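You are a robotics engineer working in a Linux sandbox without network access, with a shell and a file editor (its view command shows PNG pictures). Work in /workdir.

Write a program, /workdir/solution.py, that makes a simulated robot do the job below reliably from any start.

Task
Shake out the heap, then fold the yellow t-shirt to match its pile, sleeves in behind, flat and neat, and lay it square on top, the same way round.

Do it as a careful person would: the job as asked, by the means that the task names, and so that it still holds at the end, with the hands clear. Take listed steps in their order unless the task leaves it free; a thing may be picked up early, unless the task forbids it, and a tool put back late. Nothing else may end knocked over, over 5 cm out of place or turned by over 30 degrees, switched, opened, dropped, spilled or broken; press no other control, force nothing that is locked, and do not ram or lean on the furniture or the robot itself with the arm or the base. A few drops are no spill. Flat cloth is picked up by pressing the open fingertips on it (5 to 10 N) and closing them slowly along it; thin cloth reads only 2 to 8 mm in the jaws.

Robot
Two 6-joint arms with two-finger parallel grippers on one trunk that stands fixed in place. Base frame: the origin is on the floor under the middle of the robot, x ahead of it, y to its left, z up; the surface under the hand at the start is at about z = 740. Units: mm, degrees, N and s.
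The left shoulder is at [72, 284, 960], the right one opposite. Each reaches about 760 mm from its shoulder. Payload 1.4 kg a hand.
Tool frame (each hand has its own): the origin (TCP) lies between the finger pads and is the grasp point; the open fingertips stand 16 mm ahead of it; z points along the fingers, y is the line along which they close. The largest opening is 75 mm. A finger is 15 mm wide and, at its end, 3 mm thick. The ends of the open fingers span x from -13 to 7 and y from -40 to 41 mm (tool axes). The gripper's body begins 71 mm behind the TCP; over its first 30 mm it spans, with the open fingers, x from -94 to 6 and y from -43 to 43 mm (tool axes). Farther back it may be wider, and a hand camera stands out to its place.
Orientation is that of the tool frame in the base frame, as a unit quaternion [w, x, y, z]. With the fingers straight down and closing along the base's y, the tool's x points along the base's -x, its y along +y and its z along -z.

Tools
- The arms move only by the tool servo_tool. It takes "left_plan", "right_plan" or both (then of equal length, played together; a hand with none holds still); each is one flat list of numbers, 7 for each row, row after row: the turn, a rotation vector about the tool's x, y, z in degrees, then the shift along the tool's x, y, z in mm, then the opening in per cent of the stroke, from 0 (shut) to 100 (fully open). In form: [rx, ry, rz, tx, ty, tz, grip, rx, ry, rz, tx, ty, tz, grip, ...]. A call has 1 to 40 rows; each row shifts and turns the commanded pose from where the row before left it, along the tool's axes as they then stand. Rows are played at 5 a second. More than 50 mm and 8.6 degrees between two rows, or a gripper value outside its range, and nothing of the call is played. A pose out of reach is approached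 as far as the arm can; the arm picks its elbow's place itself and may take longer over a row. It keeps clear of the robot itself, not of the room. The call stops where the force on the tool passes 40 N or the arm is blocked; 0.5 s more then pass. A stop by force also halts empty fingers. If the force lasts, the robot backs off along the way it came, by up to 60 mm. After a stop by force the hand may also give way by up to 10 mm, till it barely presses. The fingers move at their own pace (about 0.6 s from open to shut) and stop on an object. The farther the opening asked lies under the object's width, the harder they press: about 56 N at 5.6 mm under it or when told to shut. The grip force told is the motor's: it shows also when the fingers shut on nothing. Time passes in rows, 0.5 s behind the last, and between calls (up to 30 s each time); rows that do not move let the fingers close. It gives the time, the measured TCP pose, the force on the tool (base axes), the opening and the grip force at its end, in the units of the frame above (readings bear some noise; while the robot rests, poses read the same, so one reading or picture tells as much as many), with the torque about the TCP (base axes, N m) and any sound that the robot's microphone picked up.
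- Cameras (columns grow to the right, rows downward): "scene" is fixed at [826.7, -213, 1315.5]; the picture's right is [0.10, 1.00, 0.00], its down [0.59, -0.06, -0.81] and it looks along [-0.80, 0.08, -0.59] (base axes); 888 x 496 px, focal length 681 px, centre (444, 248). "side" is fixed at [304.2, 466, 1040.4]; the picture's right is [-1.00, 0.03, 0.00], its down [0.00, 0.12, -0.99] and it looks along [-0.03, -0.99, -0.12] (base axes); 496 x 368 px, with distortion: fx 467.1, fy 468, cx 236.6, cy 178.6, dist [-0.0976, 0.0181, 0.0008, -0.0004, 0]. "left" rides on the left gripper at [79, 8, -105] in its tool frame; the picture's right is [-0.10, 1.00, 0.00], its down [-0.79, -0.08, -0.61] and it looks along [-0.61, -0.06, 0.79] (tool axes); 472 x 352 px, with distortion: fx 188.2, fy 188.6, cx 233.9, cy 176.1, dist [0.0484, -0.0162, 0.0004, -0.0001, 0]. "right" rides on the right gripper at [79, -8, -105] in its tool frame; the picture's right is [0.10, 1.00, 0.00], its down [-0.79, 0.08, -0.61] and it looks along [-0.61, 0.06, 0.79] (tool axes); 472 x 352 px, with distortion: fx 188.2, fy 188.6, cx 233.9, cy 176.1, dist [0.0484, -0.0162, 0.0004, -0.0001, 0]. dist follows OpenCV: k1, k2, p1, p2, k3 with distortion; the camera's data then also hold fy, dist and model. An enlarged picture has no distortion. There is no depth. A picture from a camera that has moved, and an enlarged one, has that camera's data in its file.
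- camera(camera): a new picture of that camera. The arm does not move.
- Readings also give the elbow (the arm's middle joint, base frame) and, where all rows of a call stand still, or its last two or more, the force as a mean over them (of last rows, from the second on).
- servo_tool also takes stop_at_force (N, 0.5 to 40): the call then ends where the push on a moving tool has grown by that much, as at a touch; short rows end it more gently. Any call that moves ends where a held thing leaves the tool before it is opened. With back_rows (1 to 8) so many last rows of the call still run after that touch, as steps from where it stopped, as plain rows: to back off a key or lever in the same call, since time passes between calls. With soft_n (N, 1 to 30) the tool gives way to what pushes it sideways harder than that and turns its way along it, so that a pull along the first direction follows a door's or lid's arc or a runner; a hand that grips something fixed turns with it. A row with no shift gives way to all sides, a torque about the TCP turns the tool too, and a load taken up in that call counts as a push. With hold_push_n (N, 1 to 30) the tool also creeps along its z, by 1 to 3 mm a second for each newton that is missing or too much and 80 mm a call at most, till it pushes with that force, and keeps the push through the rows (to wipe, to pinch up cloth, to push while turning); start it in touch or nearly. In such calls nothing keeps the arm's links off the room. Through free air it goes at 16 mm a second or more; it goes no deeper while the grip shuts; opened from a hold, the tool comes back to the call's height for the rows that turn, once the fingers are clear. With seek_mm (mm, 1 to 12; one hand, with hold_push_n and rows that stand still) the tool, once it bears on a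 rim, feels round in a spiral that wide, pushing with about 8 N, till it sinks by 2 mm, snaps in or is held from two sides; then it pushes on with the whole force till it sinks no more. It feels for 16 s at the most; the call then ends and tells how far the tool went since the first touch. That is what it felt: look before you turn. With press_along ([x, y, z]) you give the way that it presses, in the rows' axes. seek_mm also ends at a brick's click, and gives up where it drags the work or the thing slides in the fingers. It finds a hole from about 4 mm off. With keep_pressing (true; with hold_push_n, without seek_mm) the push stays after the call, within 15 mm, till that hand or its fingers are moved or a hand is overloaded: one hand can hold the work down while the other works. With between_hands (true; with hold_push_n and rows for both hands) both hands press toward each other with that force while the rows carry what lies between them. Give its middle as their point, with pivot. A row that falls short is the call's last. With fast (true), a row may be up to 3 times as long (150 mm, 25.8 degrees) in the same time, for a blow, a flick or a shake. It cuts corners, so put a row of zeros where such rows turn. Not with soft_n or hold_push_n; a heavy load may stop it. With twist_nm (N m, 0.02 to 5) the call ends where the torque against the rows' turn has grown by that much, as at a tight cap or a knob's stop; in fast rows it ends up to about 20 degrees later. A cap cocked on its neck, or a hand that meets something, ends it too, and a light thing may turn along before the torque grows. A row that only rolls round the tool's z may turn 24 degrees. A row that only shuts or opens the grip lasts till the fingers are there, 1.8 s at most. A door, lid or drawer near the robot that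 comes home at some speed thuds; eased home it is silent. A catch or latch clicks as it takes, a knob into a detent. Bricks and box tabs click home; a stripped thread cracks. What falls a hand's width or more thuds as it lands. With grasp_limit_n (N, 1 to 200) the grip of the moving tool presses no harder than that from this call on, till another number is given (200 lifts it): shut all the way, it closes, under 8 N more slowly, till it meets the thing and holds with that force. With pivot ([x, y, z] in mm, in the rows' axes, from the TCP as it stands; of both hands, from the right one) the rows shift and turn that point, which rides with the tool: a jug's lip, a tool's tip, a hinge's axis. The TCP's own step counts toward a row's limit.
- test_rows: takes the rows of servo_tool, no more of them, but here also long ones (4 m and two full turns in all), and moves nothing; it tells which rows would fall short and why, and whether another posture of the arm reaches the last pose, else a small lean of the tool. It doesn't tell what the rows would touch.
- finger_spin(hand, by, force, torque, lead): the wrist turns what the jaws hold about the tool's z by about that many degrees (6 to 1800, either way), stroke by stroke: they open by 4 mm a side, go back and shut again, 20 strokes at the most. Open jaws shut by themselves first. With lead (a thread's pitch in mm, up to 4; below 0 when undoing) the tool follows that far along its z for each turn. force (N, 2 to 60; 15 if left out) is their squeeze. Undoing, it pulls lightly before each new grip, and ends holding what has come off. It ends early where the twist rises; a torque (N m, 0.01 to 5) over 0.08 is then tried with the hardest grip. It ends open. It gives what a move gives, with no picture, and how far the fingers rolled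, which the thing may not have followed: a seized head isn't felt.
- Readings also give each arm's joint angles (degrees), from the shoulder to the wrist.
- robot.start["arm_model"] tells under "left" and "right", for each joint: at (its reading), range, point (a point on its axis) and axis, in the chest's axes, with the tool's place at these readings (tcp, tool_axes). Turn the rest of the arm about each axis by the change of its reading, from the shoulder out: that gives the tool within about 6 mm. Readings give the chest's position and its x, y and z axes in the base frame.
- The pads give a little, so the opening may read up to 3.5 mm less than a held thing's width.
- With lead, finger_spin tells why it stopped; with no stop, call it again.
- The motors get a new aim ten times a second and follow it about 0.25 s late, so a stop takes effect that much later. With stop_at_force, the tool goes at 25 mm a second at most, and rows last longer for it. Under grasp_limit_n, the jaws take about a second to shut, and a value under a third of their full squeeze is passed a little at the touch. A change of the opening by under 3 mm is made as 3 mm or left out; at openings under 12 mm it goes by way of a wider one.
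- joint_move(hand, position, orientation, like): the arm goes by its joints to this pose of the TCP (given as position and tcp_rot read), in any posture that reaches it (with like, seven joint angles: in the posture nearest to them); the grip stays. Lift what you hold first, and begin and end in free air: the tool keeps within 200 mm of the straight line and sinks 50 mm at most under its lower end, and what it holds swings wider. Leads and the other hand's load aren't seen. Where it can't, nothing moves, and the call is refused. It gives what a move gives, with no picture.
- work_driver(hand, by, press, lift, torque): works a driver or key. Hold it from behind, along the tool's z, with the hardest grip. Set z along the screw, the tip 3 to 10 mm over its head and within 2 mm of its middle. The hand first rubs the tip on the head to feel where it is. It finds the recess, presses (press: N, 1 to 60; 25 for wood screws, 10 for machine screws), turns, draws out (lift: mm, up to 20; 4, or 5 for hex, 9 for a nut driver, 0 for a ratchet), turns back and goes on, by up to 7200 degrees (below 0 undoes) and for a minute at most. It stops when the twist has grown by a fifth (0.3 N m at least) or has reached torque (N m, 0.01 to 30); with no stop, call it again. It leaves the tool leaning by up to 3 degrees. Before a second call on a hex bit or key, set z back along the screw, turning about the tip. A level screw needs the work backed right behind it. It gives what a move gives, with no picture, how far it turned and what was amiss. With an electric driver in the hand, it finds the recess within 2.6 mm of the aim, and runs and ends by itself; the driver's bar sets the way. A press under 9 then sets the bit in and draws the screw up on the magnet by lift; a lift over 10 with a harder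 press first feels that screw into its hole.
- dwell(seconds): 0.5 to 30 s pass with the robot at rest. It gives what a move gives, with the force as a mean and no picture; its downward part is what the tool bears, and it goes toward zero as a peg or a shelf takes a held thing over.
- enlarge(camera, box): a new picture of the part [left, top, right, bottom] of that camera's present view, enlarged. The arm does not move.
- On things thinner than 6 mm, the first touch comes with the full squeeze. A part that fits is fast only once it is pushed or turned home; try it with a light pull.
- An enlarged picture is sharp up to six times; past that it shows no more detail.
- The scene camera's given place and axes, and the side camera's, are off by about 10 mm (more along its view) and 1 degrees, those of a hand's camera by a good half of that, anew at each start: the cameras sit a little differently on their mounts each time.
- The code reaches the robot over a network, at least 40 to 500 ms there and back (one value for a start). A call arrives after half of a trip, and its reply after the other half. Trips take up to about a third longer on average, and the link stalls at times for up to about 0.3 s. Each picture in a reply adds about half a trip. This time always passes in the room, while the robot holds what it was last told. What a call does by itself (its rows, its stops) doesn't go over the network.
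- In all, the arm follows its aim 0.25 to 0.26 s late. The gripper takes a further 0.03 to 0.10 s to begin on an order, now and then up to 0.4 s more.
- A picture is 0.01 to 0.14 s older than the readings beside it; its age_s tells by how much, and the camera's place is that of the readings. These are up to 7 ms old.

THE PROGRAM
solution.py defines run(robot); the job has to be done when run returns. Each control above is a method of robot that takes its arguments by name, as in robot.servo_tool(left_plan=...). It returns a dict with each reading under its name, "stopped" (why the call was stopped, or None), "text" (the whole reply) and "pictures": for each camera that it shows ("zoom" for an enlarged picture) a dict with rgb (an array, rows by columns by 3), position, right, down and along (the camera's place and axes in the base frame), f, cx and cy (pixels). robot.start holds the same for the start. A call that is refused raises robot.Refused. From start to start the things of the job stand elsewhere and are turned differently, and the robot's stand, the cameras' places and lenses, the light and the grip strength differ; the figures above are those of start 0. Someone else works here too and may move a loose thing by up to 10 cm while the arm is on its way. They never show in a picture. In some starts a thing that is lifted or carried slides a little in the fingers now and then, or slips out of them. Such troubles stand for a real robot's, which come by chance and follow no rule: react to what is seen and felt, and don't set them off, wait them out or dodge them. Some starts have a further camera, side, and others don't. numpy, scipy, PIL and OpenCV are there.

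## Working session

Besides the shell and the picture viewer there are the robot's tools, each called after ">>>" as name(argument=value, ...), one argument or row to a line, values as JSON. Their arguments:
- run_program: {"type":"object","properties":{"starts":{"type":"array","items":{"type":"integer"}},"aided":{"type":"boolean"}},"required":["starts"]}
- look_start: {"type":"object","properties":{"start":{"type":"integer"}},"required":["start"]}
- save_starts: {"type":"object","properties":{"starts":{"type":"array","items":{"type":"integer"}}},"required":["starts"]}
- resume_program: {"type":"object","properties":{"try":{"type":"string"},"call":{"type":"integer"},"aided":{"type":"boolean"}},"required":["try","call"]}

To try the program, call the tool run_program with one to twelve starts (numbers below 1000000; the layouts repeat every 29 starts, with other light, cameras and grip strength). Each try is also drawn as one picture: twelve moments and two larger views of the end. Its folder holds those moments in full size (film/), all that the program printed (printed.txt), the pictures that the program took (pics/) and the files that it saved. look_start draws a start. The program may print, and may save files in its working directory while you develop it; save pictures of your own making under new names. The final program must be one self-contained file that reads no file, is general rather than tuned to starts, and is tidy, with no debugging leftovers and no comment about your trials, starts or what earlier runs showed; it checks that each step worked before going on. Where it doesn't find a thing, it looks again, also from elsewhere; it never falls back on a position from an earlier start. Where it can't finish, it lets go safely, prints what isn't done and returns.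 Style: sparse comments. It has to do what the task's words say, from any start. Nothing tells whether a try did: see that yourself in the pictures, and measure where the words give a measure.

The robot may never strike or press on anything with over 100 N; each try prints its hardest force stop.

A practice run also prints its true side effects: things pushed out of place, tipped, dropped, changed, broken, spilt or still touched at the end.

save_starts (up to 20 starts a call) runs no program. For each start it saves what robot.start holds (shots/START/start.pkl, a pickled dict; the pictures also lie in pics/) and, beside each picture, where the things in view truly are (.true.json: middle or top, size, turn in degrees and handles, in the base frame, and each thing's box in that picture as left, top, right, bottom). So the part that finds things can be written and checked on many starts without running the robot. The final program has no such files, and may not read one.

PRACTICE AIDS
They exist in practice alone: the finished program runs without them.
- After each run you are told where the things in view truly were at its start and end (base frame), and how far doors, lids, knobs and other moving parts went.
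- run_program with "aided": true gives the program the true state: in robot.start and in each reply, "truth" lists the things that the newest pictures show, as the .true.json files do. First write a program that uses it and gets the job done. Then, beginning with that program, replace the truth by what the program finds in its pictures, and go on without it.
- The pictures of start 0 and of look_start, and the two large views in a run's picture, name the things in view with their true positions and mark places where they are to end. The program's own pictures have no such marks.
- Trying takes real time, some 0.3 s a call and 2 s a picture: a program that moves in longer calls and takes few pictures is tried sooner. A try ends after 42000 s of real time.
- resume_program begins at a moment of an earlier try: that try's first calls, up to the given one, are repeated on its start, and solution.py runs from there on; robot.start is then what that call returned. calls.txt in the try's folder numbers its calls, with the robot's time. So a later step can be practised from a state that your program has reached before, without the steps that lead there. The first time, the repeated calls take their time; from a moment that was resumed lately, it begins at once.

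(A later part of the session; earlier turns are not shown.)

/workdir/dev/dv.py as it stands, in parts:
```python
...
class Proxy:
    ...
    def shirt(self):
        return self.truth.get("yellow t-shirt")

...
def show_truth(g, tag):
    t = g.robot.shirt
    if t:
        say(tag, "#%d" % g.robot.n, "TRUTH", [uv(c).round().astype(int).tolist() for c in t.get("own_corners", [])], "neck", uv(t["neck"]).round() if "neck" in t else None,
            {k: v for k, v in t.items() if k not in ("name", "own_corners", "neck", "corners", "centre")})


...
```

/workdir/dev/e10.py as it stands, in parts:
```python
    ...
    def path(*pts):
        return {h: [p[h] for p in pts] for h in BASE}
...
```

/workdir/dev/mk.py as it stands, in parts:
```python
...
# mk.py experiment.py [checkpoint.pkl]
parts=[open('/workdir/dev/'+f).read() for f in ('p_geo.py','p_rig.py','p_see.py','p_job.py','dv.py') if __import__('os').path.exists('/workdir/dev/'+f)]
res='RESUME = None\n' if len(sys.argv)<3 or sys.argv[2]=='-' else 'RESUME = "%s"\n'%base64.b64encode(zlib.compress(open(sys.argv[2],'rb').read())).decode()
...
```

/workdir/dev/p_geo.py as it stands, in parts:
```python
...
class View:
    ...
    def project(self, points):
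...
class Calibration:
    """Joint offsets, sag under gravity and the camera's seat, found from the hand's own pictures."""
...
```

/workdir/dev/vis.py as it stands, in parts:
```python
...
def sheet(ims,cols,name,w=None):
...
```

```bash
cd /workdir/runs; cut -c1-200 010_start0/log.txt; for s in 5 19 1 3 4; do echo == $s; grep -v "true tip\|hover" 010_start$s/log.txt | cut -c1-230; done
```

```text
fit 0.38876196659915185 [-0.8  0.2  0.7  0.2 -1.3 -1.2 -8.5 -3.6 12.9  0.1 -0.4  0.1  0.4 -0.   0.6 -0.6] [-0.   0.9  0.8  3.5 -1.2 -3.6  1.6  3.6 -5.1  0.   0.1 -0.1  0.3 -0.   0.7 -0.5] t 45.5
hover     #44 t=61.3 r uv [-80.9 482.1 785.9] err [0.9 4.7 5.3] F [-0.9  0.4  0.1] open 41.4 st [ -0.1  -0.  -13.5]
press 5   #45 t=62.1 r uv [-81.9 480.7 765.4] err [-0.1  3.3  4.6] F [1.  0.3 1.3] open 41.4 st [ -0.1  -0.  -13.5]
      true tip height 9.36045599665374
press 0   #46 t=63.0 r uv [-82.2 480.5 759.9] err [-0.4  3.1  4.1] F [ 1.  -0.3  0.4] open 41.4 st [ -0.1  -0.  -13.5]
      true tip height 3.857506209141775
press -4  #47 t=63.9 r uv [-81.8 480.9 755.9] err [0.  3.5 4.2] F [-0.1  0.2  1.2] open 41.4 st [ -0.1  -0.  -13.5]
      true tip height -0.05376709995687179
press -8  #48 t=64.7 r uv [-82.2 481.  752. ] err [-0.4  3.6  4.3] F [-0.6 -0.6  1.2] open 41.4 st [ -0.1  -0.  -13.5]
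      true tip height -4.014021477683514
press -12 #49 t=65.6 r uv [-81.9 481.1 751.3] err [-0.1  3.6  7.6] F [-0.5 -0.2  5.5] open 41.4 st [ -0.1  -0.  -13.5]
      true tip height -4.712535936239874
press -16 #50 t=66.4 r uv [-81.8 480.8 750.6] err [-0.1  3.3 10.9] F [-0.7 -0.3  9.5] open 41.4 st [ -0.1  -0.  -13.5]
      true tip height -5.399687645052268
hover     #52 t=70.4 r uv [145.1 718.5 782.3] err [-4.  -0.3  0.6] F [-0.2 -0.8 -0.4] open 41.4 st [19.6  3.6 -9.9]
press 5   #53 t=71.3 r uv [148.1 723.7 772.1] err [-1.2  4.5 11. ] F [-1.5 -2.1  0.2] open 41.4 st [19.6  3.6 -9.9]
      true tip height 15.523615320730414
press 0   #54 t=72.2 r uv [146.9 721.5 762.8] err [-2.3  2.4  6.4] F [-0.8 -1.4 -0.8] open 41.4 st [19.6  3.6 -9.9]
      true tip height 6.2664176997139975
press -4  #55 t=73.0 r uv [148.6 722.9 760.7] err [-0.6  3.8  8.4] F [-0.3  0.6  0.5] open 41.4 st [19.6  3.6 -9.9]
      true tip height 4.080242458221733
press -8  #56 t=73.9 r uv [149.5 723.5 758. ] err [0.3 4.3 9.9] F [-0.5 -0.1  0. ] open 41.4 st [19.6  3.6 -9.9]
      true tip height 1.4679620553616815
press -12 #57 t=74.8 r uv [149.8 723.  754.1] err [0.6 3.7 9.9] F [-0.3  0.7  0.1] open 41.4 st [19.6  3.6 -9.9]
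      true tip height -2.5224810402544335
press -16 #58 t=75.6 r uv [148.3 720.6 747.5] err [-0.9  1.5  7.1] F [ 0.1  0.1 -0.2] open 41.4 st [19.6  3.6 -9.9]
      true tip height -9.076037253709274
checkpoint 59 t 77.2
hover     #60 t=80.1 r uv [ 57.3 529.3 784. ] err [3.8 4.8 3.4] F [ 0.2 -1.1  0. ] open 41.4 st [-0.1 -0.  79.6]
pressed   #61 t=81.5 r uv [ 52.7 523.4 750.6] err [2.8 3.5 7.4] F [-0.6  0.2  5.9] open 41.4 st [-0.1 -0.  79.6]
pinched   #62 t=84.3 r uv [ 48.  516.2 771.9] err [-1.8 -3.4 -6.5] F [ 0.1  1.1 -0.3] open 2.7 st [-0.1 -0.  79.6]
hover     #63 t=87.0 l uv [192.2 413.  781.7] err [ 1.  -2.1  0.6] F [0.5 0.1 0.1] open 41.1 st [ 24.5 -17.9  33.9]
pressed   #64 t=88.3 l uv [191.2 419.6 753.1] err [1.1 2.3 7. ] F [ 0.6 -0.6  1.2] open 41.1 st [ 24.5 -17.9  33.9]
pinched   #65 t=96.0 l uv [191.1 411.8 763.4] err [  1.   -5.1 -17.3] F [ 0.7 -0.1 -0.6] open 1.8 st [ 24.5 -17.9  33.9]
up        #66 t=99.2 l uv [ 141.8  373.1 1123.7] err [ 1.8  3.2 -6.3] F [-0.7  1.3  0.1] open 1.8 st [52. -0. -0.]
up        #66 t=99.2 r uv [  62.6  589.6 1122.7] err [ 3.1  0.1 -7.7] F [ 0.1 -0.9 -0.5] open 2.4 st [40. -0. -0.]
340       #67 t=100.6 l uv [ 104.4  379.4 1131.8] err [ 4.4 -0.7  1.7] F [ 0.  -1.4 -0.8] open 1.8 st [55. -0. -0.]
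340       #67 t=100.6 r uv [ 103.3  716.3 1127.5] err [ 3.5 -3.6 -2.3] F [-1.1 -2.1 -0.7] open 2.4 st [49. -0. -0.]
370       #68 t=101.5 l uv [ 103.4  366.5 1127.2] err [ 3.4  1.5 -2.9] F [-0.8  2.6  1.1] open 1.8 st [52. -0. -0.]
370       #68 t=101.5 r uv [ 102.9  731.7 1123.3] err [ 3.2 -2.8 -6.9] F [-0.6 -1.2 -0.4] open 2.4 st [52. -0. -0.]
390       #69 t=102.3 l uv [ 100.8  356.6 1132.5] err [0.9 1.4 2.4] F [ 0.2  0.6 -0.6] open 1.8 st [50.5 -0.  -0. ]
390       #69 t=102.3 r uv [ 102.   741.1 1130. ] err [ 2.1 -3.8 -0.2] F [0.7 0.7 0.1] open 2.4 st [53.5 -0.  -0. ]
410       #70 t=103.4 l uv [ 100.7  349.7 1123.6] err [ 0.7  4.8 -6.3] F [-0.4  2.4  0.5] open 1.8 st [49. -0. -0.]
410       #70 t=103.4 r uv [ 101.9  750.9 1128.8] err [ 2.1 -4.  -1.5] F [-1.1 -2.7 -1.8] open 2.4 st [55. -0. -0.]
430       #71 t=104.3 l uv [ 103.   337.7 1129. ] err [ 3.   2.7 -1. ] F [ 0.1  0.6 -0.5] open 1.8 st [47.5 -0.  -0. ]
430       #71 t=104.3 r uv [ 101.5  759.6 1127.2] err [ 1.7 -5.1 -3.1] F [-0.6 -3.3 -1.7] open 2.4 st [56.5 -0.  -0. ]
450       #72 t=105.1 l uv [ 102.9  332.  1123.8] err [ 3.  7. -6.] F [-0.3  4.1  0.5] open 1.8 st [46. -0. -0.]
450       #72 t=105.1 r uv [ 102.6  766.5 1129.3] err [ 2.8 -8.3 -1.2] F [ 0.8 -1.1  0. ] open 2.4 st [58. -0. -0.]
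470       #73 t=106.0 l uv [ 102.6  325.2 1126.6] err [ 2.8 10.2 -3.1] F [-0.8  2.1 -0.8] open 1.8 st [44.5 -0.  -0. ]
470       #73 t=106.0 r uv [ 104.4  773.  1128.3] err [  4.7 -11.6  -2.3] F [-1.6 -4.3 -1.9] open 2.4 st [59.5 -0.  -0. ]
490       #74 t=106.9 l uv [ 103.9  319.9 1135.2] err [ 4.2 14.6  5.7] F [ 1.6  2.1 -1.7] open 1.8 st [43. -0. -0.]
490       #74 t=106.9 r uv [ 105.8  777.1 1125.7] err [  6.3 -17.3  -5.4] F [-1.3 -5.3 -0.7] open 2.4 st [61. -0. -0.]
shaken    #75 t=109.2 l uv [  99.7  325.1 1136.9] err [-0.   7.3  7.2] F [ 1.3  1.1 -3.2] open 1.8 st [50. -0. -0.]
shaken    #75 t=109.2 r uv [ 103.4  773.2 1111.6] err [  4.2  -8.  -19.4] F [-0.6 -4.  -2.3] open 2.4 st [59. -0. -0.]
hung #77 TRUTH [[107, 422, 852], [124, 676, 840], [127, 797, 1119], [109, 341, 1121]] neck [ 146.  578. 1084.] {'top_z': 1138.0, 'lies_open': 0.19}
checkpoint 77 t 109.2
   !! resync left #78 7.5, 0.0, 36.7, 58.2, 88.3, 3.3] | right_elbow: [270.9, -458.0, 1061.0] | left joints allow a turn about the tool's z of: [20.0, -90.0] | right joints allow a turn about the tool
   !! resync right #78 7.5, 0.0, 36.7, 58.2, 88.3, 3.3] | right_elbow: [270.9, -458.0, 1061.0] | left joints allow a turn about the tool's z of: [20.0, -90.0] | right joints allow a turn about the too
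laid      #78 t=113.4 l uv [-66.5 328.5 819.8] err [0. 0. 0.] F [ 1.6 -1.4 -0.9] open 2.1 st [28.3  0.5  0. ]
laid      #78 t=113.4 r uv [-95.1 772.5 799.1] err [0. 0. 0.] F [-0.8 -0.1 -0.4] open 2.4 st [11.5  0.6 -0.2]
   !! call 79 servo_tool stopped: stopped in row 5 (right hand): the arm was blocked (arm near the other arm); the commanded pose is now the measured one
   !! resync left #79 ] | right joints allow a turn about the tool's z of: [110.0, -120.0] | chest position: [0.0, 0.1, 959.9] | chest axes: [[1.0, 0.0, 0.0], [0.0, 1.0, 0.0], [0.0, 0.0, 1.0]] | stops
   !! resync right #79 ] | right joints allow a turn about the tool's z of: [110.0, -120.0] | chest position: [0.0, 0.1, 959.9] | chest axes: [[1.0, 0.0, 0.0], [0.0, 1.0, 0.0], [0.0, 0.0, 1.0]] | stop
   !! resync right #88 f reach, approached as far as the arm can: row 1 (row 1: the arm would meet the other arm; short by 38.0 mm and 6.0 degrees) | right joints allow a turn about the tool's z of: [
laid #89 TRUTH [[177, 435, 742], [153, 698, 743], [-71, 760, 755], [-52, 342, 723]] neck [-25. 553. 746.] {'top_z': 770.0, 'lies_open': 0.71}
checkpoint 89 t 123.4
== 5
fit 0.2985768276509338 [ 0.7 -0.1  0.5  1.1 -1.   0.5  3.9  2.8  0.4 -0.2  0.2 -0.   0.3 -0.   0.6 -0.6] [ -0.    0.4   0.1   1.3   1.    4.3   8.2   0.1 -10.5   0.1  -0.1   0.    0.3  -0.    0.6  -0.6] t 48.0
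press 5   #45 t=66.6 r uv [-129.5  548.9  763.6] err [1.7 1.6 2.8] F [-0.6  0.1  1.3] open 41.5 st [ -0.    0.  -17.5]
press 0   #46 t=67.5 r uv [-129.8  549.8  759.5] err [1.4 2.5 3.7] F [0.  0.1 0.8] open 41.5 st [ -0.    0.  -17.5]
press -4  #47 t=68.4 r uv [-130.1  550.2  755.8] err [1.1 2.9 4. ] F [0.1 0.2 1. ] open 41.5 st [ -0.    0.  -17.5]
press -8  #48 t=69.3 r uv [-130.1  550.   753.1] err [1.1 2.7 5.3] F [1.1 0.6 2.4] open 41.5 st [ -0.    0.  -17.5]
press -12 #49 t=70.3 r uv [-130.1  550.   752.8] err [1.1 2.6 9. ] F [-0.6 -1.3  5.3] open 41.5 st [ -0.    0.  -17.5]
press -16 #50 t=71.2 r uv [-129.8  550.   752.5] err [ 1.5  2.7 12.6] F [ 0.8 -1.   7.6] open 41.5 st [ -0.    0.  -17.5]
press 5   #53 t=76.2 r uv [ 96.6 789.2 773.2] err [-1.2  2.4 12.3] F [-1.6 -1.3  0. ] open 41.5 st [29.7  4.2 -7.2]
press 0   #54 t=77.1 r uv [ 96.3 788.4 766.8] err [-1.5  1.6 10.9] F [ 0.1 -0.1  0.1] open 41.5 st [29.7  4.2 -7.2]
press -4  #55 t=78.0 r uv [ 96.6 788.4 762.7] err [-1.2  1.6 10.8] F [-0.4 -0.2  0. ] open 41.5 st [29.7  4.2 -7.2]
press -8  #56 t=79.0 r uv [ 96.8 788.3 757.8] err [-1.   1.5  9.9] F [ 0. -3.  1.] open 41.5 st [29.7  4.2 -7.2]
press -12 #57 t=79.9 r uv [ 95.7 786.4 750.3] err [-2.1 -0.3  6.3] F [-0.3 -1.6 -0.3] open 41.5 st [29.7  4.2 -7.2]
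press -16 #58 t=80.8 r uv [ 96.4 787.6 749.2] err [-1.4  0.9  9.3] F [-0.8  0.1  0.8] open 41.5 st [29.7  4.2 -7.2]
checkpoint 59 t 82.4
pressed   #61 t=87.0 r uv [-14.7 591.3 754. ] err [ 2.7  2.6 11. ] F [-0.5 -1.2  5.5] open 41.5 st [-0.   0.  89.2]
pinched   #62 t=90.3 r uv [-16.3 583.4 770.3] err [ 1.1 -5.1 -7.1] F [ 0.8  0.8 -0.8] open 3.6 st [-0.   0.  89.2]
pressed   #64 t=94.7 l uv [121.9 482.4 756.5] err [1.5 2.3 6.1] F [ 1.3 -2.1  0.2] open 41.0 st [ 43.6 -12.5  12.8]
pinched   #65 t=98.1 l uv [121.9 474.8 769.4] err [  1.6  -5.1 -15.7] F [-0.6  2.3 -0.2] open 2.0 st [ 43.6 -12.5  12.8]
up        #66 t=101.7 l uv [  90.5  429.8 1128.7] err [ 0.5 -0.1 -1.4] F [-0.9  2.6  0.4] open 2.0 st [64. -0. -0.]
up        #66 t=101.7 r uv [   9.1  648.1 1120.9] err [-0.9 -1.8 -9.4] F [-0.1  0.2 -0.2] open 3.6 st [40.  0.  0.]
340       #67 t=103.2 l uv [  51.8  476.8 1132.2] err [ 1.8 -3.2  2. ] F [ 1.  -2.4 -0.8] open 2.0 st [77.5 -0.  -0. ]
340       #67 t=103.2 r uv [  49.5  815.3 1126.9] err [-0.5 -4.6 -3.3] F [-0.4 -1.5 -2.3] open 3.6 st [61.  0.  0.]
370       #68 t=104.4 l uv [  51.8  465.8 1129.1] err [ 1.8  0.8 -1. ] F [-1.1  1.3 -0.2] open 2.0 st [73. -0. -0.]
370       #68 t=104.4 r uv [  51.5  829.5 1127.7] err [ 1.5 -5.4 -2.5] F [-0.5 -2.8 -1.2] open 3.6 st [64.  0.  0.]
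390       #69 t=105.3 l uv [  51.5  459.3 1117. ] err [  1.4   4.5 -13. ] F [0.6 4.5 0. ] open 2.0 st [71.5 -0.  -0. ]
390       #69 t=105.3 r uv [  52.7  838.4 1130.5] err [ 2.7 -6.5  0.2] F [-0.7 -3.4 -1.2] open 3.6 st [65.5  0.   0. ]
410       #70 t=106.2 l uv [  54.2  452.9 1118.8] err [  4.1   8.  -11.1] F [ 0.3  5.1 -0.4] open 2.0 st [70. -0. -0.]
410       #70 t=106.2 r uv [  56.3  847.8 1115.5] err [  6.5  -6.6 -14.9] F [ 0.2 -0.4  1.3] open 3.6 st [68.5  0.   0. ]
430       #71 t=107.2 l uv [  57.8  444.  1133.9] err [7.9 8.7 4.2] F [-0.1  6.2  0.5] open 2.0 st [67. -0. -0.]
430       #71 t=107.2 r uv [  58.4  850.6 1128. ] err [  8.6 -13.9  -2.6] F [-1.5 -6.9  0. ] open 3.6 st [70.  0.  0.]
shaken    #72 t=109.6 l uv [  54.5  450.8 1125.8] err [ 4.5  3.4 -4.1] F [ 0.6 -0.7 -0.6] open 2.0 st [69.5 -0.  -0. ]
shaken    #72 t=109.6 r uv [  55.4  845.5 1110. ] err [  5.7  -6.3 -20.5] F [0.8 0.4 1.4] open 3.6 st [68.  0.  0.]
hung #74 TRUTH [[81, 797, 889], [57, 547, 915], [61, 454, 1108], [62, 871, 1127]] neck [   4.  675. 1027.] {'top_z': 1140.0, 'lies_open': 0.22}
checkpoint 74 t 109.6
   !! resync left #75 68.4, 0.0, 38.9, 43.8, 90.6, -4.2] | right_elbow: [256.1, -478.9, 1057.1] | left joints allow a turn about the tool's z of: [0.0, 0.0] | right joints allow a turn about the tool's z of: [120.0, -110.0] | ches
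   !! resync right #75 68.4, 0.0, 38.9, 43.8, 90.6, -4.2] | right_elbow: [256.1, -478.9, 1057.1] | left joints allow a turn about the tool's z of: [0.0, 0.0] | right joints allow a turn about the tool's z of: [120.0, -110.0] | che
laid      #75 t=114.3 l uv [-112.2  440.   821.2] err [0. 0. 0.] F [ 0.   3.  -0.4] open 2.0 st [60.6  0.8  0.1]
laid      #75 t=114.3 r uv [-140.8  839.7  798.7] err [0. 0. 0.] F [-1.3 -2.3 -1.1] open 3.4 st [26.4  0.5  0.2]
   !! resync left #76 42.4, 61.5, 0.0, 41.0, 43.0, 91.0, -4.3] | right_elbow: [246.0, -470.0, 1086.0] | left joints allow a turn about the tool's z of: [10.0, 0.0] | right joints allow a turn about the tool's z of: [120.0, -110.0]
   !! resync right #76 42.4, 61.5, 0.0, 41.0, 43.0, 91.0, -4.3] | right_elbow: [246.0, -470.0, 1086.0] | left joints allow a turn about the tool's z of: [10.0, 0.0] | right joints allow a turn about the tool's z of: [120.0, -110.0
   !! resync right #85 ht hand out of reach, approached as far as the arm can: row 1 (row 1: the arm would meet the other arm; short by 40.0 mm and 6.0 degrees) | right joints allow a turn about the tool's z of: [120.0, -120.0] | 
laid #86 TRUTH [[88, 803, 743], [33, 548, 752], [-127, 504, 758], [-156, 897, 742]] neck [-170.  677.  742.] {'top_z': 778.0, 'lies_open': 0.64}
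checkpoint 86 t 125.4
== 19
fit 0.44505095892707464 [ 1.4  0.9  0.1  2.7  0.3  1.1 -2.9  1.9 -5.  -0.4 -0.1 -0.1  0.2 -0.1  0.7 -0.5] [ 0.   0.4 -0.1 -0.6  0.   4.1  1.  -5.1 -4.3  0.1 -0.4  0.1  0.4 -0.1  0.6 -0.6] t 50.1
checkpoint 43 t 50.1
pressed   #45 t=68.8 r uv [-45.5 574.9 753.2] err [ 2.4  4.7 11.2] F [-1.1 -0.2  8.5] open 41.1 st [ 0.   0.  60.5]
pinched   #46 t=71.8 r uv [-47.2 565.5 769.9] err [ 0.7 -4.6 -6.3] F [ 0.1  1.5 -0.7] open 3.1 st [ 0.   0.  60.5]
pressed   #48 t=76.2 l uv [ 92.5 465.2 755.5] err [-0.1  2.9 10.2] F [ 0.4 -3.4  1. ] open 40.8 st [ 43.1 -14.2  14.6]
pinched   #49 t=84.1 l uv [ 95.  456.4 762.2] err [  2.5  -5.  -18.1] F [ 0.5 -0.5 -1.4] open 2.4 st [ 43.1 -14.2  14.6]
up        #50 t=86.9 l uv [  40.   422.8 1127.9] err [-0.1  2.9 -2.1] F [-0.1 -0.5 -0.5] open 2.4 st [65.5  0.   0. ]
up        #50 t=86.9 r uv [ -37.7  634.  1123.7] err [ 2.2 -6.1 -6.5] F [ 1.6 -0.3  1.9] open 3.1 st [40.  0.  0.]
340       #51 t=88.2 l uv [   2.3  431.3 1126.6] err [ 2.2  1.5 -3.4] F [ 0.4 -1.5 -0.5] open 2.4 st [70.  0.  0.]
340       #51 t=88.2 r uv [   2.3  766.8 1135.3] err [ 2.2 -3.2  5.1] F [-1.3 -1.8 -1. ] open 3.1 st [50.5  0.   0. ]
370       #52 t=89.2 l uv [   1.9  417.9 1124.8] err [ 1.7  3.2 -5.2] F [-1.1  2.3  0.3] open 2.4 st [67.  0.  0.]
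370       #52 t=89.2 r uv [   1.7  781.5 1132.1] err [ 1.7 -3.5  1.9] F [ 0.5 -2.3 -0.8] open 3.1 st [52.  0.  0.]
390       #53 t=90.2 l uv [   0.4  407.1 1119.2] err [  0.2   2.6 -10.9] F [0.1 0.6 0.1] open 2.4 st [65.5  0.   0. ]
390       #53 t=90.2 r uv [   3.2  793.  1119.2] err [  3.2  -1.9 -10.9] F [-1.1 -3.  -1.2] open 3.1 st [55.  0.  0.]
410       #54 t=91.3 l uv [   2.4  398.8 1119.8] err [  2.2   4.2 -10.2] F [-1.3  3.2  0.7] open 2.4 st [64.  0.  0.]
410       #54 t=91.3 r uv [   1.4  800.1 1131.6] err [ 1.3 -5.   1.5] F [1.4 1.  0.7] open 3.1 st [56.5  0.   0. ]
430       #55 t=92.3 l uv [   1.9  391.4 1122.2] err [ 1.6  6.7 -7.7] F [-1.2  3.   0.6] open 2.4 st [62.5  0.   0. ]
430       #55 t=92.3 r uv [   0.7  807.1 1131.6] err [ 0.6 -7.9  1.3] F [ 1.4 -0.6  0.2] open 3.1 st [58.  0.  0.]
450       #56 t=93.3 l uv [   3.9  385.6 1125.1] err [ 3.7 10.7 -4.6] F [-0.8  3.8  0.7] open 2.4 st [61.  0.  0.]
450       #56 t=93.3 r uv [   2.   814.2 1126.1] err [  2.  -10.8  -4.2] F [ 0.1 -3.5 -0.9] open 3.1 st [59.5  0.   0. ]
470       #57 t=94.6 l uv [   6.9  379.3 1130.1] err [ 6.7 14.3  0.6] F [ 2.1  4.2 -1.2] open 2.4 st [59.5  0.   0. ]
< truncated lines 134-144 >
...| chest position: [0.1, 0.0, 960.0] | chest axes: [[1.0, 0.0, 0.0], [0.0, 1.0, 0.0], [0.0, 0.0, 1.0]] | stops so far: 1 | stopped in row 
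   !! resync right #62 f: [120.0, -110.0] | the right upper arm leant on something, up to 7 N | chest position: [0.1, 0.0, 960.0] | chest axes: [[1.0, 0.0, 0.0], [0.0, 1.0, 0.0], [0.0, 0.0, 1.0]] | stops so far: 1 | stopped in row
   !! call 63 servo_tool stopped: stopped in row 5 (right hand): the arm was blocked (upper arm on the other arm); the commanded pose is now the measured one
   !! resync right #63 g, up to 33 N | chest position: [0.1, 0.0, 960.0] | chest axes: [[1.0, 0.0, 0.0], [0.0, 1.0, 0.0], [0.0, 0.0, 1.0]] | hardest press of base, trunk or arm so far: 33 N | stops so far: 2 | stopped in row 5 (ri
   !! call 65 servo_tool stopped: stopped in row 4 (left hand): the force on the tool passed its limit at 50 N (the readings are from after the stop) (hand on the other arm); the commanded pose is now the measured one
   !! resync right #65 0004], [0.0004, -0.0004, 1.0]] | hardest press of base, trunk or arm so far: 42 N | stops so far: 3, the hardest at 50 N | stopped in row 4 (left hand): the force on the tool passed its limit at 50 N (the re
laid #72 TRUTH [[-44, 453, 741], [-32, 672, 741], [-55, 724, 757], [-37, 386, 667]] neck [-21. 501. 754.] {'top_z': 790.0, 'lies_open': 0.29}
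checkpoint 72 t 110.1
== 1
fit 0.4474780405269061 [ 0.   0.1  0.2 -1.3 -0.6  2.  -2.2  3.1 -4.  -0.4 -0.3  0.   0.3 -0.   0.6 -0.5] [-0.   0.9 -0.2  0.1  0.1  1.6 -1.7 -0.3  0.3 -0.1 -0.3  0.   0.3 -0.   0.6 -0.5] t 55.6
checkpoint 43 t 55.6
pressed   #45 t=73.3 r uv [ 78.7 494.3 751.6] err [ 5.1  1.9 10.5] F [-1.  -1.4  6.7] open 40.9 st [ -0.   -0.  -69.5]
pinched   #46 t=77.0 r uv [ 71.7 490.1 770.6] err [-1.7 -2.1 -4.9] F [ 0.1  1.  -0.6] open 4.1 st [ -0.   -0.  -69.5]
pressed   #48 t=81.1 l uv [217.8 387.2 755.4] err [ 1.5 -0.5  7.2] F [0.8 0.4 2.1] open 41.0 st [ 16.5 -11.5  34. ]
pinched   #49 t=89.3 l uv [217.5 383.7 771.6] err [  1.2  -3.8 -10.8] F [-0.3 -1.1 -0.6] open 2.4 st [ 16.5 -11.5  34. ]
up        #50 t=92.6 l uv [ 188.6  380.6 1129.4] err [-1.5 10.6 -0.6] F [-0.1  4.   0.5] open 2.2 st [50.5 -0.  -0. ]
up        #50 t=92.6 r uv [ 110.3  577.  1117.7] err [  0.5 -12.8 -12.7] F [-0.5 -3.3 -2.8] open 3.8 st [40.  0.  0.]
   !! resync left #51  38.0, 0.0, 27.1, 68.6, 83.3, -2.5] | right_elbow: [240.9, -324.1, 1167.9] | left joints allow a turn about the tool's z of: [120.0, -110.0] | right joints allow a turn about the tool's z of: [120.0, -110.0] 
   !! resync right #51  38.0, 0.0, 27.1, 68.6, 83.3, -2.5] | right_elbow: [240.9, -324.1, 1167.9] | left joints allow a turn about the tool's z of: [120.0, -110.0] | right joints allow a turn about the tool's z of: [120.0, -110.0]
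340       #51 t=94.2 l uv [ 168.   417.3 1155.7] err [0. 0. 0.] F [ 1.9 11.2 -0.9] open 2.1 st [63.2  1.7  0.5]
340       #51 t=94.2 r uv [ 164.9  658.5 1116.8] err [0. 0. 0.] F [ -2.1 -12.4  -1. ] open 3.9 st [44.7  5.2  0.7]
   !! resync left #52  39.4, 0.0, 25.5, 65.7, 82.8, -2.3] | right_elbow: [245.0, -329.0, 1164.1] | left joints allow a turn about the tool's z of: [120.0, -120.0] | right joints allow a turn about the tool's z of: [120.0, -110.0] 
   !! resync right #52  39.4, 0.0, 25.5, 65.7, 82.8, -2.3] | right_elbow: [245.0, -329.0, 1164.1] | left joints allow a turn about the tool's z of: [120.0, -120.0] | right joints allow a turn about the tool's z of: [120.0, -110.0]
370       #52 t=95.5 l uv [ 162.9  410.8 1151.5] err [0. 0. 0.] F [ 3.9 24.   0.1] open 2.1 st [60.5  2.   1.4]
370       #52 t=95.5 r uv [ 163.8  678.7 1121.3] err [0. 0. 0.] F [ -2.2 -23.1   0.8] open 3.8 st [47.9  5.6  0.9]
   !! resync left #53  34.4, 0.0, 34.9, 58.4, 83.2, -2.5] | right_elbow: [226.9, -327.1, 1178.0] | left joints allow a turn about the tool's z of: [120.0, -120.0] | right joints allow a turn about the tool's z of: [120.0, -110.0] 
shaken    #53 t=96.8 l uv [ 162.9  410.7 1158.2] err [0. 0. 0.] F [ 4.3 24.7 -2.8] open 2.1 st [61.4  1.8  1.5]
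shaken    #53 t=96.8 r uv [ 162.5  682.9 1127.4] err [ 12.7 -39.5  -3.8] F [ -2.7 -27.3  -1.3] open 3.8 st [54.5  0.   0. ]
hung #55 TRUTH [[199, 750, 1017], [238, 678, 1033], [161, 433, 1150], [169, 675, 1128]] neck [ 194.  642. 1071.] {'top_z': 1215.0, 'lies_open': 0.16}
checkpoint 55 t 96.8
   !! call 56 servo_tool stopped: stopped in row 9 (right hand): the arm was blocked; the commanded pose is now the measured one
   !! resync left #56 .0, -110.0] | right joints allow a turn about the tool's z of: [120.0, -120.0] | chest position: [0.1, -0.0, 960.0] | chest axes: [[1.0, 0.0, 0.0002], [0.0, 1.0, -0.0001], [-0.0002, 0.0001, 1.0]] | stops so f
   !! resync right #56 .0, -110.0] | right joints allow a turn about the tool's z of: [120.0, -120.0] | chest position: [0.1, -0.0, 960.0] | chest axes: [[1.0, 0.0, 0.0002], [0.0, 1.0, -0.0001], [-0.0002, 0.0001, 1.0]] | stops so 
laid      #56 t=100.4 l uv [ -42.7  377.3 1117.3] err [0. 0. 0.] F [-0.6  0.3 -2.4] open 2.0 st [68.1  6.3 -5.7]
laid      #56 t=100.4 r uv [ -76.6  584.9 1079.1] err [0. 0. 0.] F [ 0.3 -3.1  1.1] open 3.5 st [13.4  7.2  9.5]
   !! resync left #57 1, 1222.0] | left joints allow a turn about the tool's z of: [0.0, -110.0] | right joints allow a turn about the tool's z of: [120.0, -120.0] | the right forearm leant on something, up to 4 N | chest position
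   !! resync right #57 1, 1222.0] | left joints allow a turn about the tool's z of: [0.0, -110.0] | right joints allow a turn about the tool's z of: [120.0, -120.0] | the right forearm leant on something, up to 4 N | chest positio
   !! resync right #64 reach, approached as far as the arm can: row 2 (row 2: the arm would meet the other arm; short by 47.0 mm and 6.0 degrees) | right joints allow a turn about the tool's z of: [0.0, -120.0] | chest position: [
   !! resync right #66 reach, approached as far as the arm can: row 1 (row 1: the arm would meet the other arm; short by 56.0 mm and 1.0 degrees) | right joints allow a turn about the tool's z of: [0.0, -120.0] | chest position: [
laid #67 TRUTH [[-136, 635, 754], [-25, 641, 741], [-25, 520, 746], [-74, 612, 758]] neck [-38. 634. 747.] {'top_z': 823.0, 'lies_open': 0.24}
checkpoint 67 t 111.6
== 3
fit 0.27854926033775096 [-0.7  0.2 -0.5 -2.9  1.  -1.2  0.6  3.4  3.   0.5  0.3  0.   0.3 -0.1  0.6 -0.5] [-0.   0.3 -0.4 -2.1 -1.1 -1.9  3.8 -4.   0.9 -0.2  0.1 -0.1  0.3 -0.1  0.6 -0.6] t 44.7
checkpoint 43 t 44.7
pressed   #45 t=59.6 r uv [ 31.5 495.5 752.7] err [1.2 6.4 9.3] F [-1.  -0.8  5.8] open 41.1 st [  0.   -0.  -76.2]
pinched   #46 t=67.6 r uv [ 24.7 488.1 774.6] err [-5.6 -0.9 -2.8] F [-0.5  0.8 -1.1] open 3.7 st [  0.   -0.  -76.2]
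pressed   #48 t=71.5 l uv [169.5 387.4 756.7] err [-3.7  4.3 10.1] F [-0.1 -0.1  1.2] open 41.4 st [ 17.3 -10.2  29.6]
pinched   #49 t=74.5 l uv [171.6 379.5 769.7] err [ -1.7  -3.7 -10.9] F [-0.1 -2.3 -0.5] open 3.0 st [ 17.3 -10.2  29.6]
up        #50 t=77.7 l uv [ 137.8  385.7 1134.4] err [-2.1 16.1  4. ] F [-1.1  5.3  0.9] open 3.0 st [52.  0.  0.]
up        #50 t=77.7 r uv [  63.   566.7 1118.3] err [  2.5 -23.8 -11.2] F [ 0.4 -4.7 -2.5] open 3.7 st [40. -0. -0.]
   !! resync left #51 6, 37.7, 0.0, 22.7, 84.2, 80.6, 1.0] | right_elbow: [237.0, -340.0, 1169.0] | left joints allow a turn about the tool's z of: [120.0, -120.0] | right joints allow a turn about the tool's z of: [120.0, -120.0]
   !! resync right #51 6, 37.7, 0.0, 22.7, 84.2, 80.6, 1.0] | right_elbow: [237.0, -340.0, 1169.0] | left joints allow a turn about the tool's z of: [120.0, -120.0] | right joints allow a turn about the tool's z of: [120.0, -120.0
340       #51 t=79.3 l uv [ 123.8  424.2 1147.7] err [0. 0. 0.] F [ 1.8 11.5 -2.2] open 3.0 st [64.2  2.7  1. ]
340       #51 t=79.3 r uv [ 104.9  644.5 1121.8] err [0. 0. 0.] F [ -1.7 -14.4   1.6] open 3.7 st [37.1  6.4  1.3]
   !! resync left #52 0.5, 0.0, 20.8, 81.2, 80.9, 0.4] | right_elbow: [246.9, -343.1, 1160.9] | left joints allow a turn about the tool's z of: [120.0, 0.0] | right joints allow a turn about the tool's z of: [110.0, -120.0] | ches
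   !! resync right #52 0.5, 0.0, 20.8, 81.2, 80.9, 0.4] | right_elbow: [246.9, -343.1, 1160.9] | left joints allow a turn about the tool's z of: [120.0, 0.0] | right joints allow a turn about the tool's z of: [110.0, -120.0] | che
370       #52 t=80.5 l uv [ 125.5  418.5 1147.9] err [0. 0. 0.] F [ 3.9 27.5 -4.3] open 3.0 st [62.5  2.5  2.3]
370       #52 t=80.5 r uv [ 112.6  664.3 1114. ] err [0. 0. 0.] F [ -2.8 -30.7   2. ] open 4.1 st [39.1  6.4  0.4]
   !! call 53 servo_tool stopped: stopped in row 2 (right hand): the arm was blocked; the commanded pose is now the measured one
   !! resync left #53 0.0] | right joints allow a turn about the tool's z of: [120.0, -120.0] | chest position: [0.1, -0.2, 960.0] | chest axes: [[1.0, -0.0002, -0.0001], [0.0002, 1.0, 0.0002], [0.0001, -0.0002, 1.0]] | stops so f
   !! resync right #53 0.0] | right joints allow a turn about the tool's z of: [120.0, -120.0] | chest position: [0.1, -0.2, 960.0] | chest axes: [[1.0, -0.0002, -0.0001], [0.0002, 1.0, 0.0002], [0.0001, -0.0002, 1.0]] | stops so 
shaken    #53 t=82.0 l uv [ 130.9  436.7 1168.4] err [0. 0. 0.] F [-1.2  3.5 -0.6] open 2.6 st [68.7  4.2  2.5]
shaken    #53 t=82.0 r uv [ 117.   645.9 1112.5] err [0. 0. 0.] F [-1.8 -4.9 -0.9] open 3.3 st [40.6  8.4  0.4]
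hung #55 TRUTH [[158, 747, 949], [173, 684, 1022], [127, 424, 1143], [122, 640, 1109]] neck [ 115.  612. 1052.] {'top_z': 1176.0, 'lies_open': 0.17}
checkpoint 55 t 82.0
   !! resync left #56 rm is stretched; short by 13.0 mm and 2.0 degrees) | left joints allow a turn about the tool's z of: [110.0, -120.0] | right joints allow a turn about the tool's z of: [120.0, -120.0] | chest position: [0.2, 
   !! resync right #56 rm is stretched; short by 13.0 mm and 2.0 degrees) | left joints allow a turn about the tool's z of: [110.0, -120.0] | right joints allow a turn about the tool's z of: [120.0, -120.0] | chest position: [0.2,
laid      #56 t=83.8 l uv [ 237.4  420.6 1134.8] err [0. 0. 0.] F [ 2.8 19.2  1.9] open 2.6 st [59.4  1.4  2.5]
laid      #56 t=83.8 r uv [ 237.7  659.6 1112.6] err [0. 0. 0.] F [ -3.  -17.5  -0.5] open 3.7 st [52.4  6.8 -0.8]
   !! resync left #57 7, 28.8, 91.8, -1.7] | right_elbow: [217.0, -315.9, 1185.1] | left joints allow a turn about the tool's z of: [110.0, -120.0] | right joints allow a turn about the tool's z of: [120.0, -110.0] | chest positio
   !! resync right #57 7, 28.8, 91.8, -1.7] | right_elbow: [217.0, -315.9, 1185.1] | left joints allow a turn about the tool's z of: [110.0, -120.0] | right joints allow a turn about the tool's z of: [120.0, -110.0] | chest positi
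laid #67 TRUTH [[347, 740, 743], [288, 640, 742], [163, 376, 744], [249, 735, 744]] neck [189. 561. 747.] {'top_z': 778.0, 'lies_open': 0.47}
checkpoint 67 t 93.7
== 4
fit 0.27300126683692283 [-0.7  0.1 -0.2  0.4  1.7  0.6 -2.6  4.5  5.1  0.5  0.4  0.1  0.3 -0.1  0.6 -0.5] [ 0.   0.2  0.1  0.7 -0.8 -2.2 -3.  -2.7  6.8  0.4  0.   0.   0.3 -0.   0.6 -0.6] t 51.3
checkpoint 43 t 51.3
pressed   #45 t=66.7 r uv [ 28.4 494.4 755.6] err [ 0.7  4.1 10.4] F [-0.4 -1.5  8.1] open 41.0 st [ -0.   -0.  -76.2]
pinched   #46 t=70.7 r uv [ 23.5 490.  775.1] err [-4.2 -0.3 -4.6] F [ 1.1 -0.5 -0.7] open 4.0 st [ -0.   -0.  -76.2]
pressed   #48 t=75.0 l uv [168.1 386.9 757.5] err [ 0.5  5.8 14.2] F [-0.1  0.6  3.5] open 41.4 st [ 17.3 -10.2  29.6]
pinched   #49 t=78.7 l uv [168.1 377.9 765.7] err [  0.4  -3.1 -12.1] F [ 0.   2.4 -0.2] open 2.2 st [ 17.3 -10.2  29.6]
up        #50 t=82.0 l uv [ 138.7  380.5 1130.4] err [-1.1 10.4  0.6] F [-0.8  4.2  2.2] open 2.2 st [52.  0.  0.]
up        #50 t=82.0 r uv [  63.   575.4 1118.3] err [  3.1 -14.6 -12.1] F [ 1.6 -2.1 -0.3] open 4.0 st [40. -0. -0.]
   !! resync left #51 , 35.2, 0.0, 30.6, 73.6, 83.0, 1.5] | right_elbow: [227.8, -336.1, 1176.0] | left joints allow a turn about the tool's z of: [120.0, -120.0] | right joints allow a turn about the tool's z of: [110.0, -120.0] 
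   !! resync right #51 , 35.2, 0.0, 30.6, 73.6, 83.0, 1.5] | right_elbow: [227.8, -336.1, 1176.0] | left joints allow a turn about the tool's z of: [120.0, -120.0] | right joints allow a turn about the tool's z of: [110.0, -120.0]
340       #51 t=83.4 l uv [ 121.1  416.3 1146.5] err [0. 0. 0.] F [ 1.6  8.3 -1.3] open 2.2 st [63.1  2.1  1.1]
340       #51 t=83.4 r uv [ 111.   658.  1112.9] err [0. 0. 0.] F [ -1.8 -12.9  -1.3] open 4.0 st [38.9  4.9  0.9]
   !! resync left #52 .0, 25.6, 72.5, 83.3, 1.6] | right_elbow: [239.1, -342.0, 1167.0] | left joints allow a turn about the tool's z of: [0.0, 0.0] | right joints allow a turn about the tool's z of: [110.0, -120.0] | chest positi
   !! resync right #52 .0, 25.6, 72.5, 83.3, 1.6] | right_elbow: [239.1, -342.0, 1167.0] | left joints allow a turn about the tool's z of: [0.0, 0.0] | right joints allow a turn about the tool's z of: [110.0, -120.0] | chest posit
370       #52 t=84.8 l uv [ 115.1  409.7 1149.6] err [0. 0. 0.] F [ 3.5 21.1 -2.1] open 2.2 st [61.6  2.2  1.5]
370       #52 t=84.8 r uv [ 111.6  678.3 1116.9] err [0. 0. 0.] F [ -2.1 -23.5   1. ] open 4.0 st [41.9  4.6  0.8]
   !! resync left #53 , 30.4, 0.0, 38.6, 61.8, 83.4, 1.2] | right_elbow: [209.1, -335.7, 1188.1] | left joints allow a turn about the tool's z of: [120.0, -120.0] | right joints allow a turn about the tool's z of: [110.0, -120.0] 
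shaken    #53 t=85.7 l uv [ 115.   409.7 1157.1] err [0. 0. 0.] F [ 2.9 22.8 -2. ] open 2.2 st [62.7  2.2  1.5]
shaken    #53 t=85.7 r uv [ 111.3  682.  1133.5] err [ 11.3 -40.8   2.9] F [ -2.1 -26.9  -1.2] open 4.0 st [50. -0. -0.]
hung #55 TRUTH [[141, 771, 1029], [180, 685, 1043], [119, 443, 1146], [122, 673, 1122]] neck [ 149.  655. 1061.] {'top_z': 1217.0, 'lies_open': 0.16}
checkpoint 55 t 85.7
   !! call 56 servo_tool stopped: stopped in row 7 (right hand): the arm was blocked; the commanded pose is now the measured one
   !! resync left #56 ool's z of: [110.0, -20.0] | the right forearm leant on something, up to 13 N | chest position: [-0.2, -0.1, 959.9] | chest axes: [[1.0, -0.0003, -0.0001], [0.0003, 1.0, 0.0], [0.0001, 0.0, 1.0]] | stops so f
   !! resync right #56 ool's z of: [110.0, -20.0] | the right forearm leant on something, up to 13 N | chest position: [-0.2, -0.1, 959.9] | chest axes: [[1.0, -0.0003, -0.0001], [0.0003, 1.0, 0.0], [0.0001, 0.0, 1.0]] | stops so 
laid      #56 t=88.5 l uv [ -53.   382.7 1140.8] err [0. 0. 0.] F [ 1.3  2.1 -1.4] open 1.8 st [72.5  5.4 -3. ]
laid      #56 t=88.5 r uv [ -81.5  599.8 1096.1] err [0. 0. 0.] F [-1.2 -4.3 -1.6] open 3.6 st [21.5  6.2  7.3]
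   !! resync right #57 1224.1] | left joints allow a turn about the tool's z of: [120.0, -130.0] | right joints allow a turn about the tool's z of: [120.0, -120.0] | the right forearm leant on something, up to 15 N | chest positio
laid #67 TRUTH [[-148, 711, 750], [2, 593, 741], [-69, 414, 744], [-123, 591, 745]] neck [-49. 552. 742.] {'top_z': 805.0, 'lies_open': 0.32}
checkpoint 67 t 101.5
```

View /workdir/runs/010_start0/film.png

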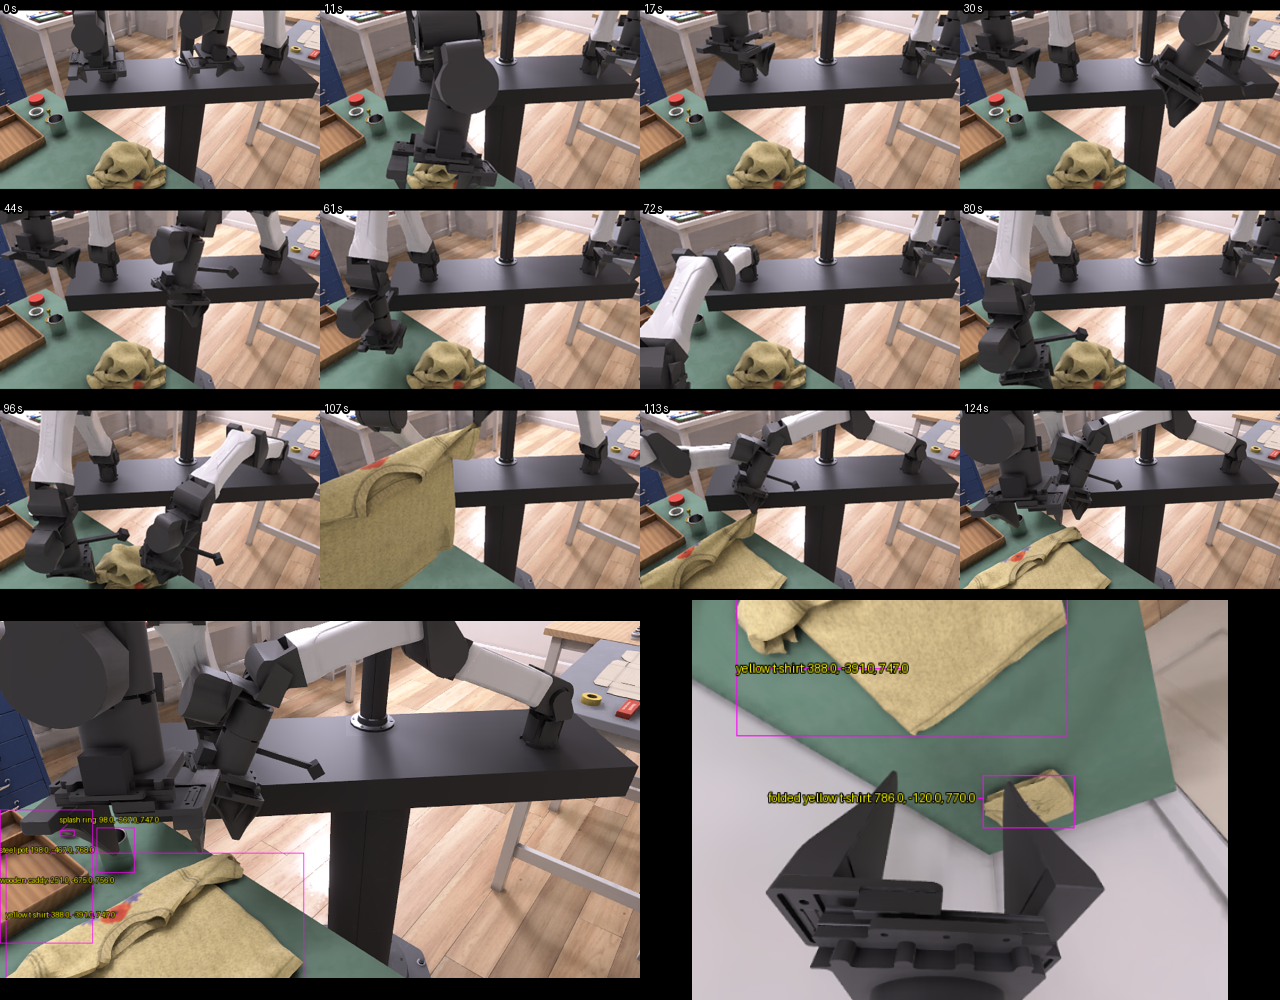

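```bash
cd /workdir/dev; cat > ld.py <<'E'
import pickle,glob,os,sys
import numpy as np, cv2
from vis import sheet
src=''.join(open('/workdir/dev/'+f).read() for f in ('p_geo.py','p_rig.py','p_see.py','p_job.py') if os.path.exists('/workdir/dev/'+f))
exec(compile(src,'lib','exec'))
np.set_printoptions(precision=1,suppress=True,linewidth=200)
def tab(u,v,z=740): return np.array([(u+v)/2**.5,(u-v)/2**.5,z])
def uv(p):
    p=np.array(p,float); return np.r_[(p[0]+p[1])/2**.5,(p[0]-p[1])/2**.5,p[2:]]
def load(f):
    d=pickle.load(open(f,'rb'))
    cal={}
    for h,c in d['cal'].items():
        cal[h]=Calibration(h); cal[h].__dict__.update(c)
    V=[]
    for x in d['views']:
        v=View.__new__(View); v.__dict__.update(x); V.append(v)
        if not hasattr(v,'clear'):
            v.clear=~ndimage.binary_dilation(cal[v.hand].gripper,iterations=3)
    d['views']=V; d['cal']=cal
    return d
def tmosaic(views,u0=-250,u1=620,v0=280,v1=980,s=1.5,z=743):
    # table frame picture: u to the left, v upward (as the robot sees it)
    Vv,U=np.meshgrid(np.arange(v1,v0,-s),np.arange(u1,u0,-s),indexing='ij')
    P=np.stack([(U+Vv)/2**.5,(U-Vv)/2**.5,U*0+z],-1)
    out=np.zeros(U.shape+(3,),np.float32); W=np.zeros(U.shape,np.float32)
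    for v in views:
        px=v.project(P).astype(np.float32)
        im=cv2.remap(v.rgb,px[...,0],px[...,1],cv2.INTER_LINEAR).astype(np.float32)
        ok=cv2.remap(v.clear.astype(np.uint8),px[...,0],px[...,1],cv2.INTER_NEAREST)>0
        d=P-v.p; r=np.linalg.norm(d,axis=-1)
        w=ok*((-d[...,2]/r)**2*400/r*(v.K[0,0]/188)**.3)**20
        out+=im*w[...,None]; W+=w
    im=(out/np.maximum(W,1e-30)[...,None]).astype(np.uint8)
    def pt(p):
        q=uv(p); return int((u1-q[0])/s),int((v1-q[1])/s)
    for u in range(int(np.ceil(u0/100))*100,u1,100):
        c=int((u1-u)/s); im[::6,c:c+1]=(255,255,255); cv2.putText(im,str(u),(c,im.shape[0]-3),0,.4,(255,0,0))
    for v in range(int(np.ceil(v0/100))*100,v1,100):
        r=int((v1-v)/s); im[r:r+1,::6]=(255,255,255); cv2.putText(im,str(v),(0,r),0,.4,(255,0,0))
    return im,pt
def drawn(f,truth=True,**kw):
    d=load(f); im,pt=tmosaic(d['views'],**kw)
    t=d['truth'].get('yellow t-shirt')
    if truth and t and 'own_corners' in t:
        for k,c in enumerate(t['own_corners']+[t['neck']]): cv2.circle(im,pt(c),3,[(255,0,0),(255,0,0),(0,0,255),(0,0,255),(255,0,255)][k],-1)
    cv2.putText(im,f.split('runs/')[-1][:-4],(3,14),0,.5,(255,0,0),1)
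    return im
E
cat > mo.py <<'E'
from ld import *
# mo.py 'glob,glob' cols scale [u0 u1 v0 v1]
fs=[f for p in sys.argv[1].split(',') for f in sorted(glob.glob('/workdir/runs/'+p+'*.pkl'))]
kw=dict(zip(('u0','u1','v0','v1'),map(int,sys.argv[4:])))
sheet([drawn(f,s=float(sys.argv[3]),**kw) for f in fs],int(sys.argv[2]),'a')
E
python3 mo.py '010_start[05]/*laid,010_start[34]/*laid' 2 1.3
```

```text
(no output)
```

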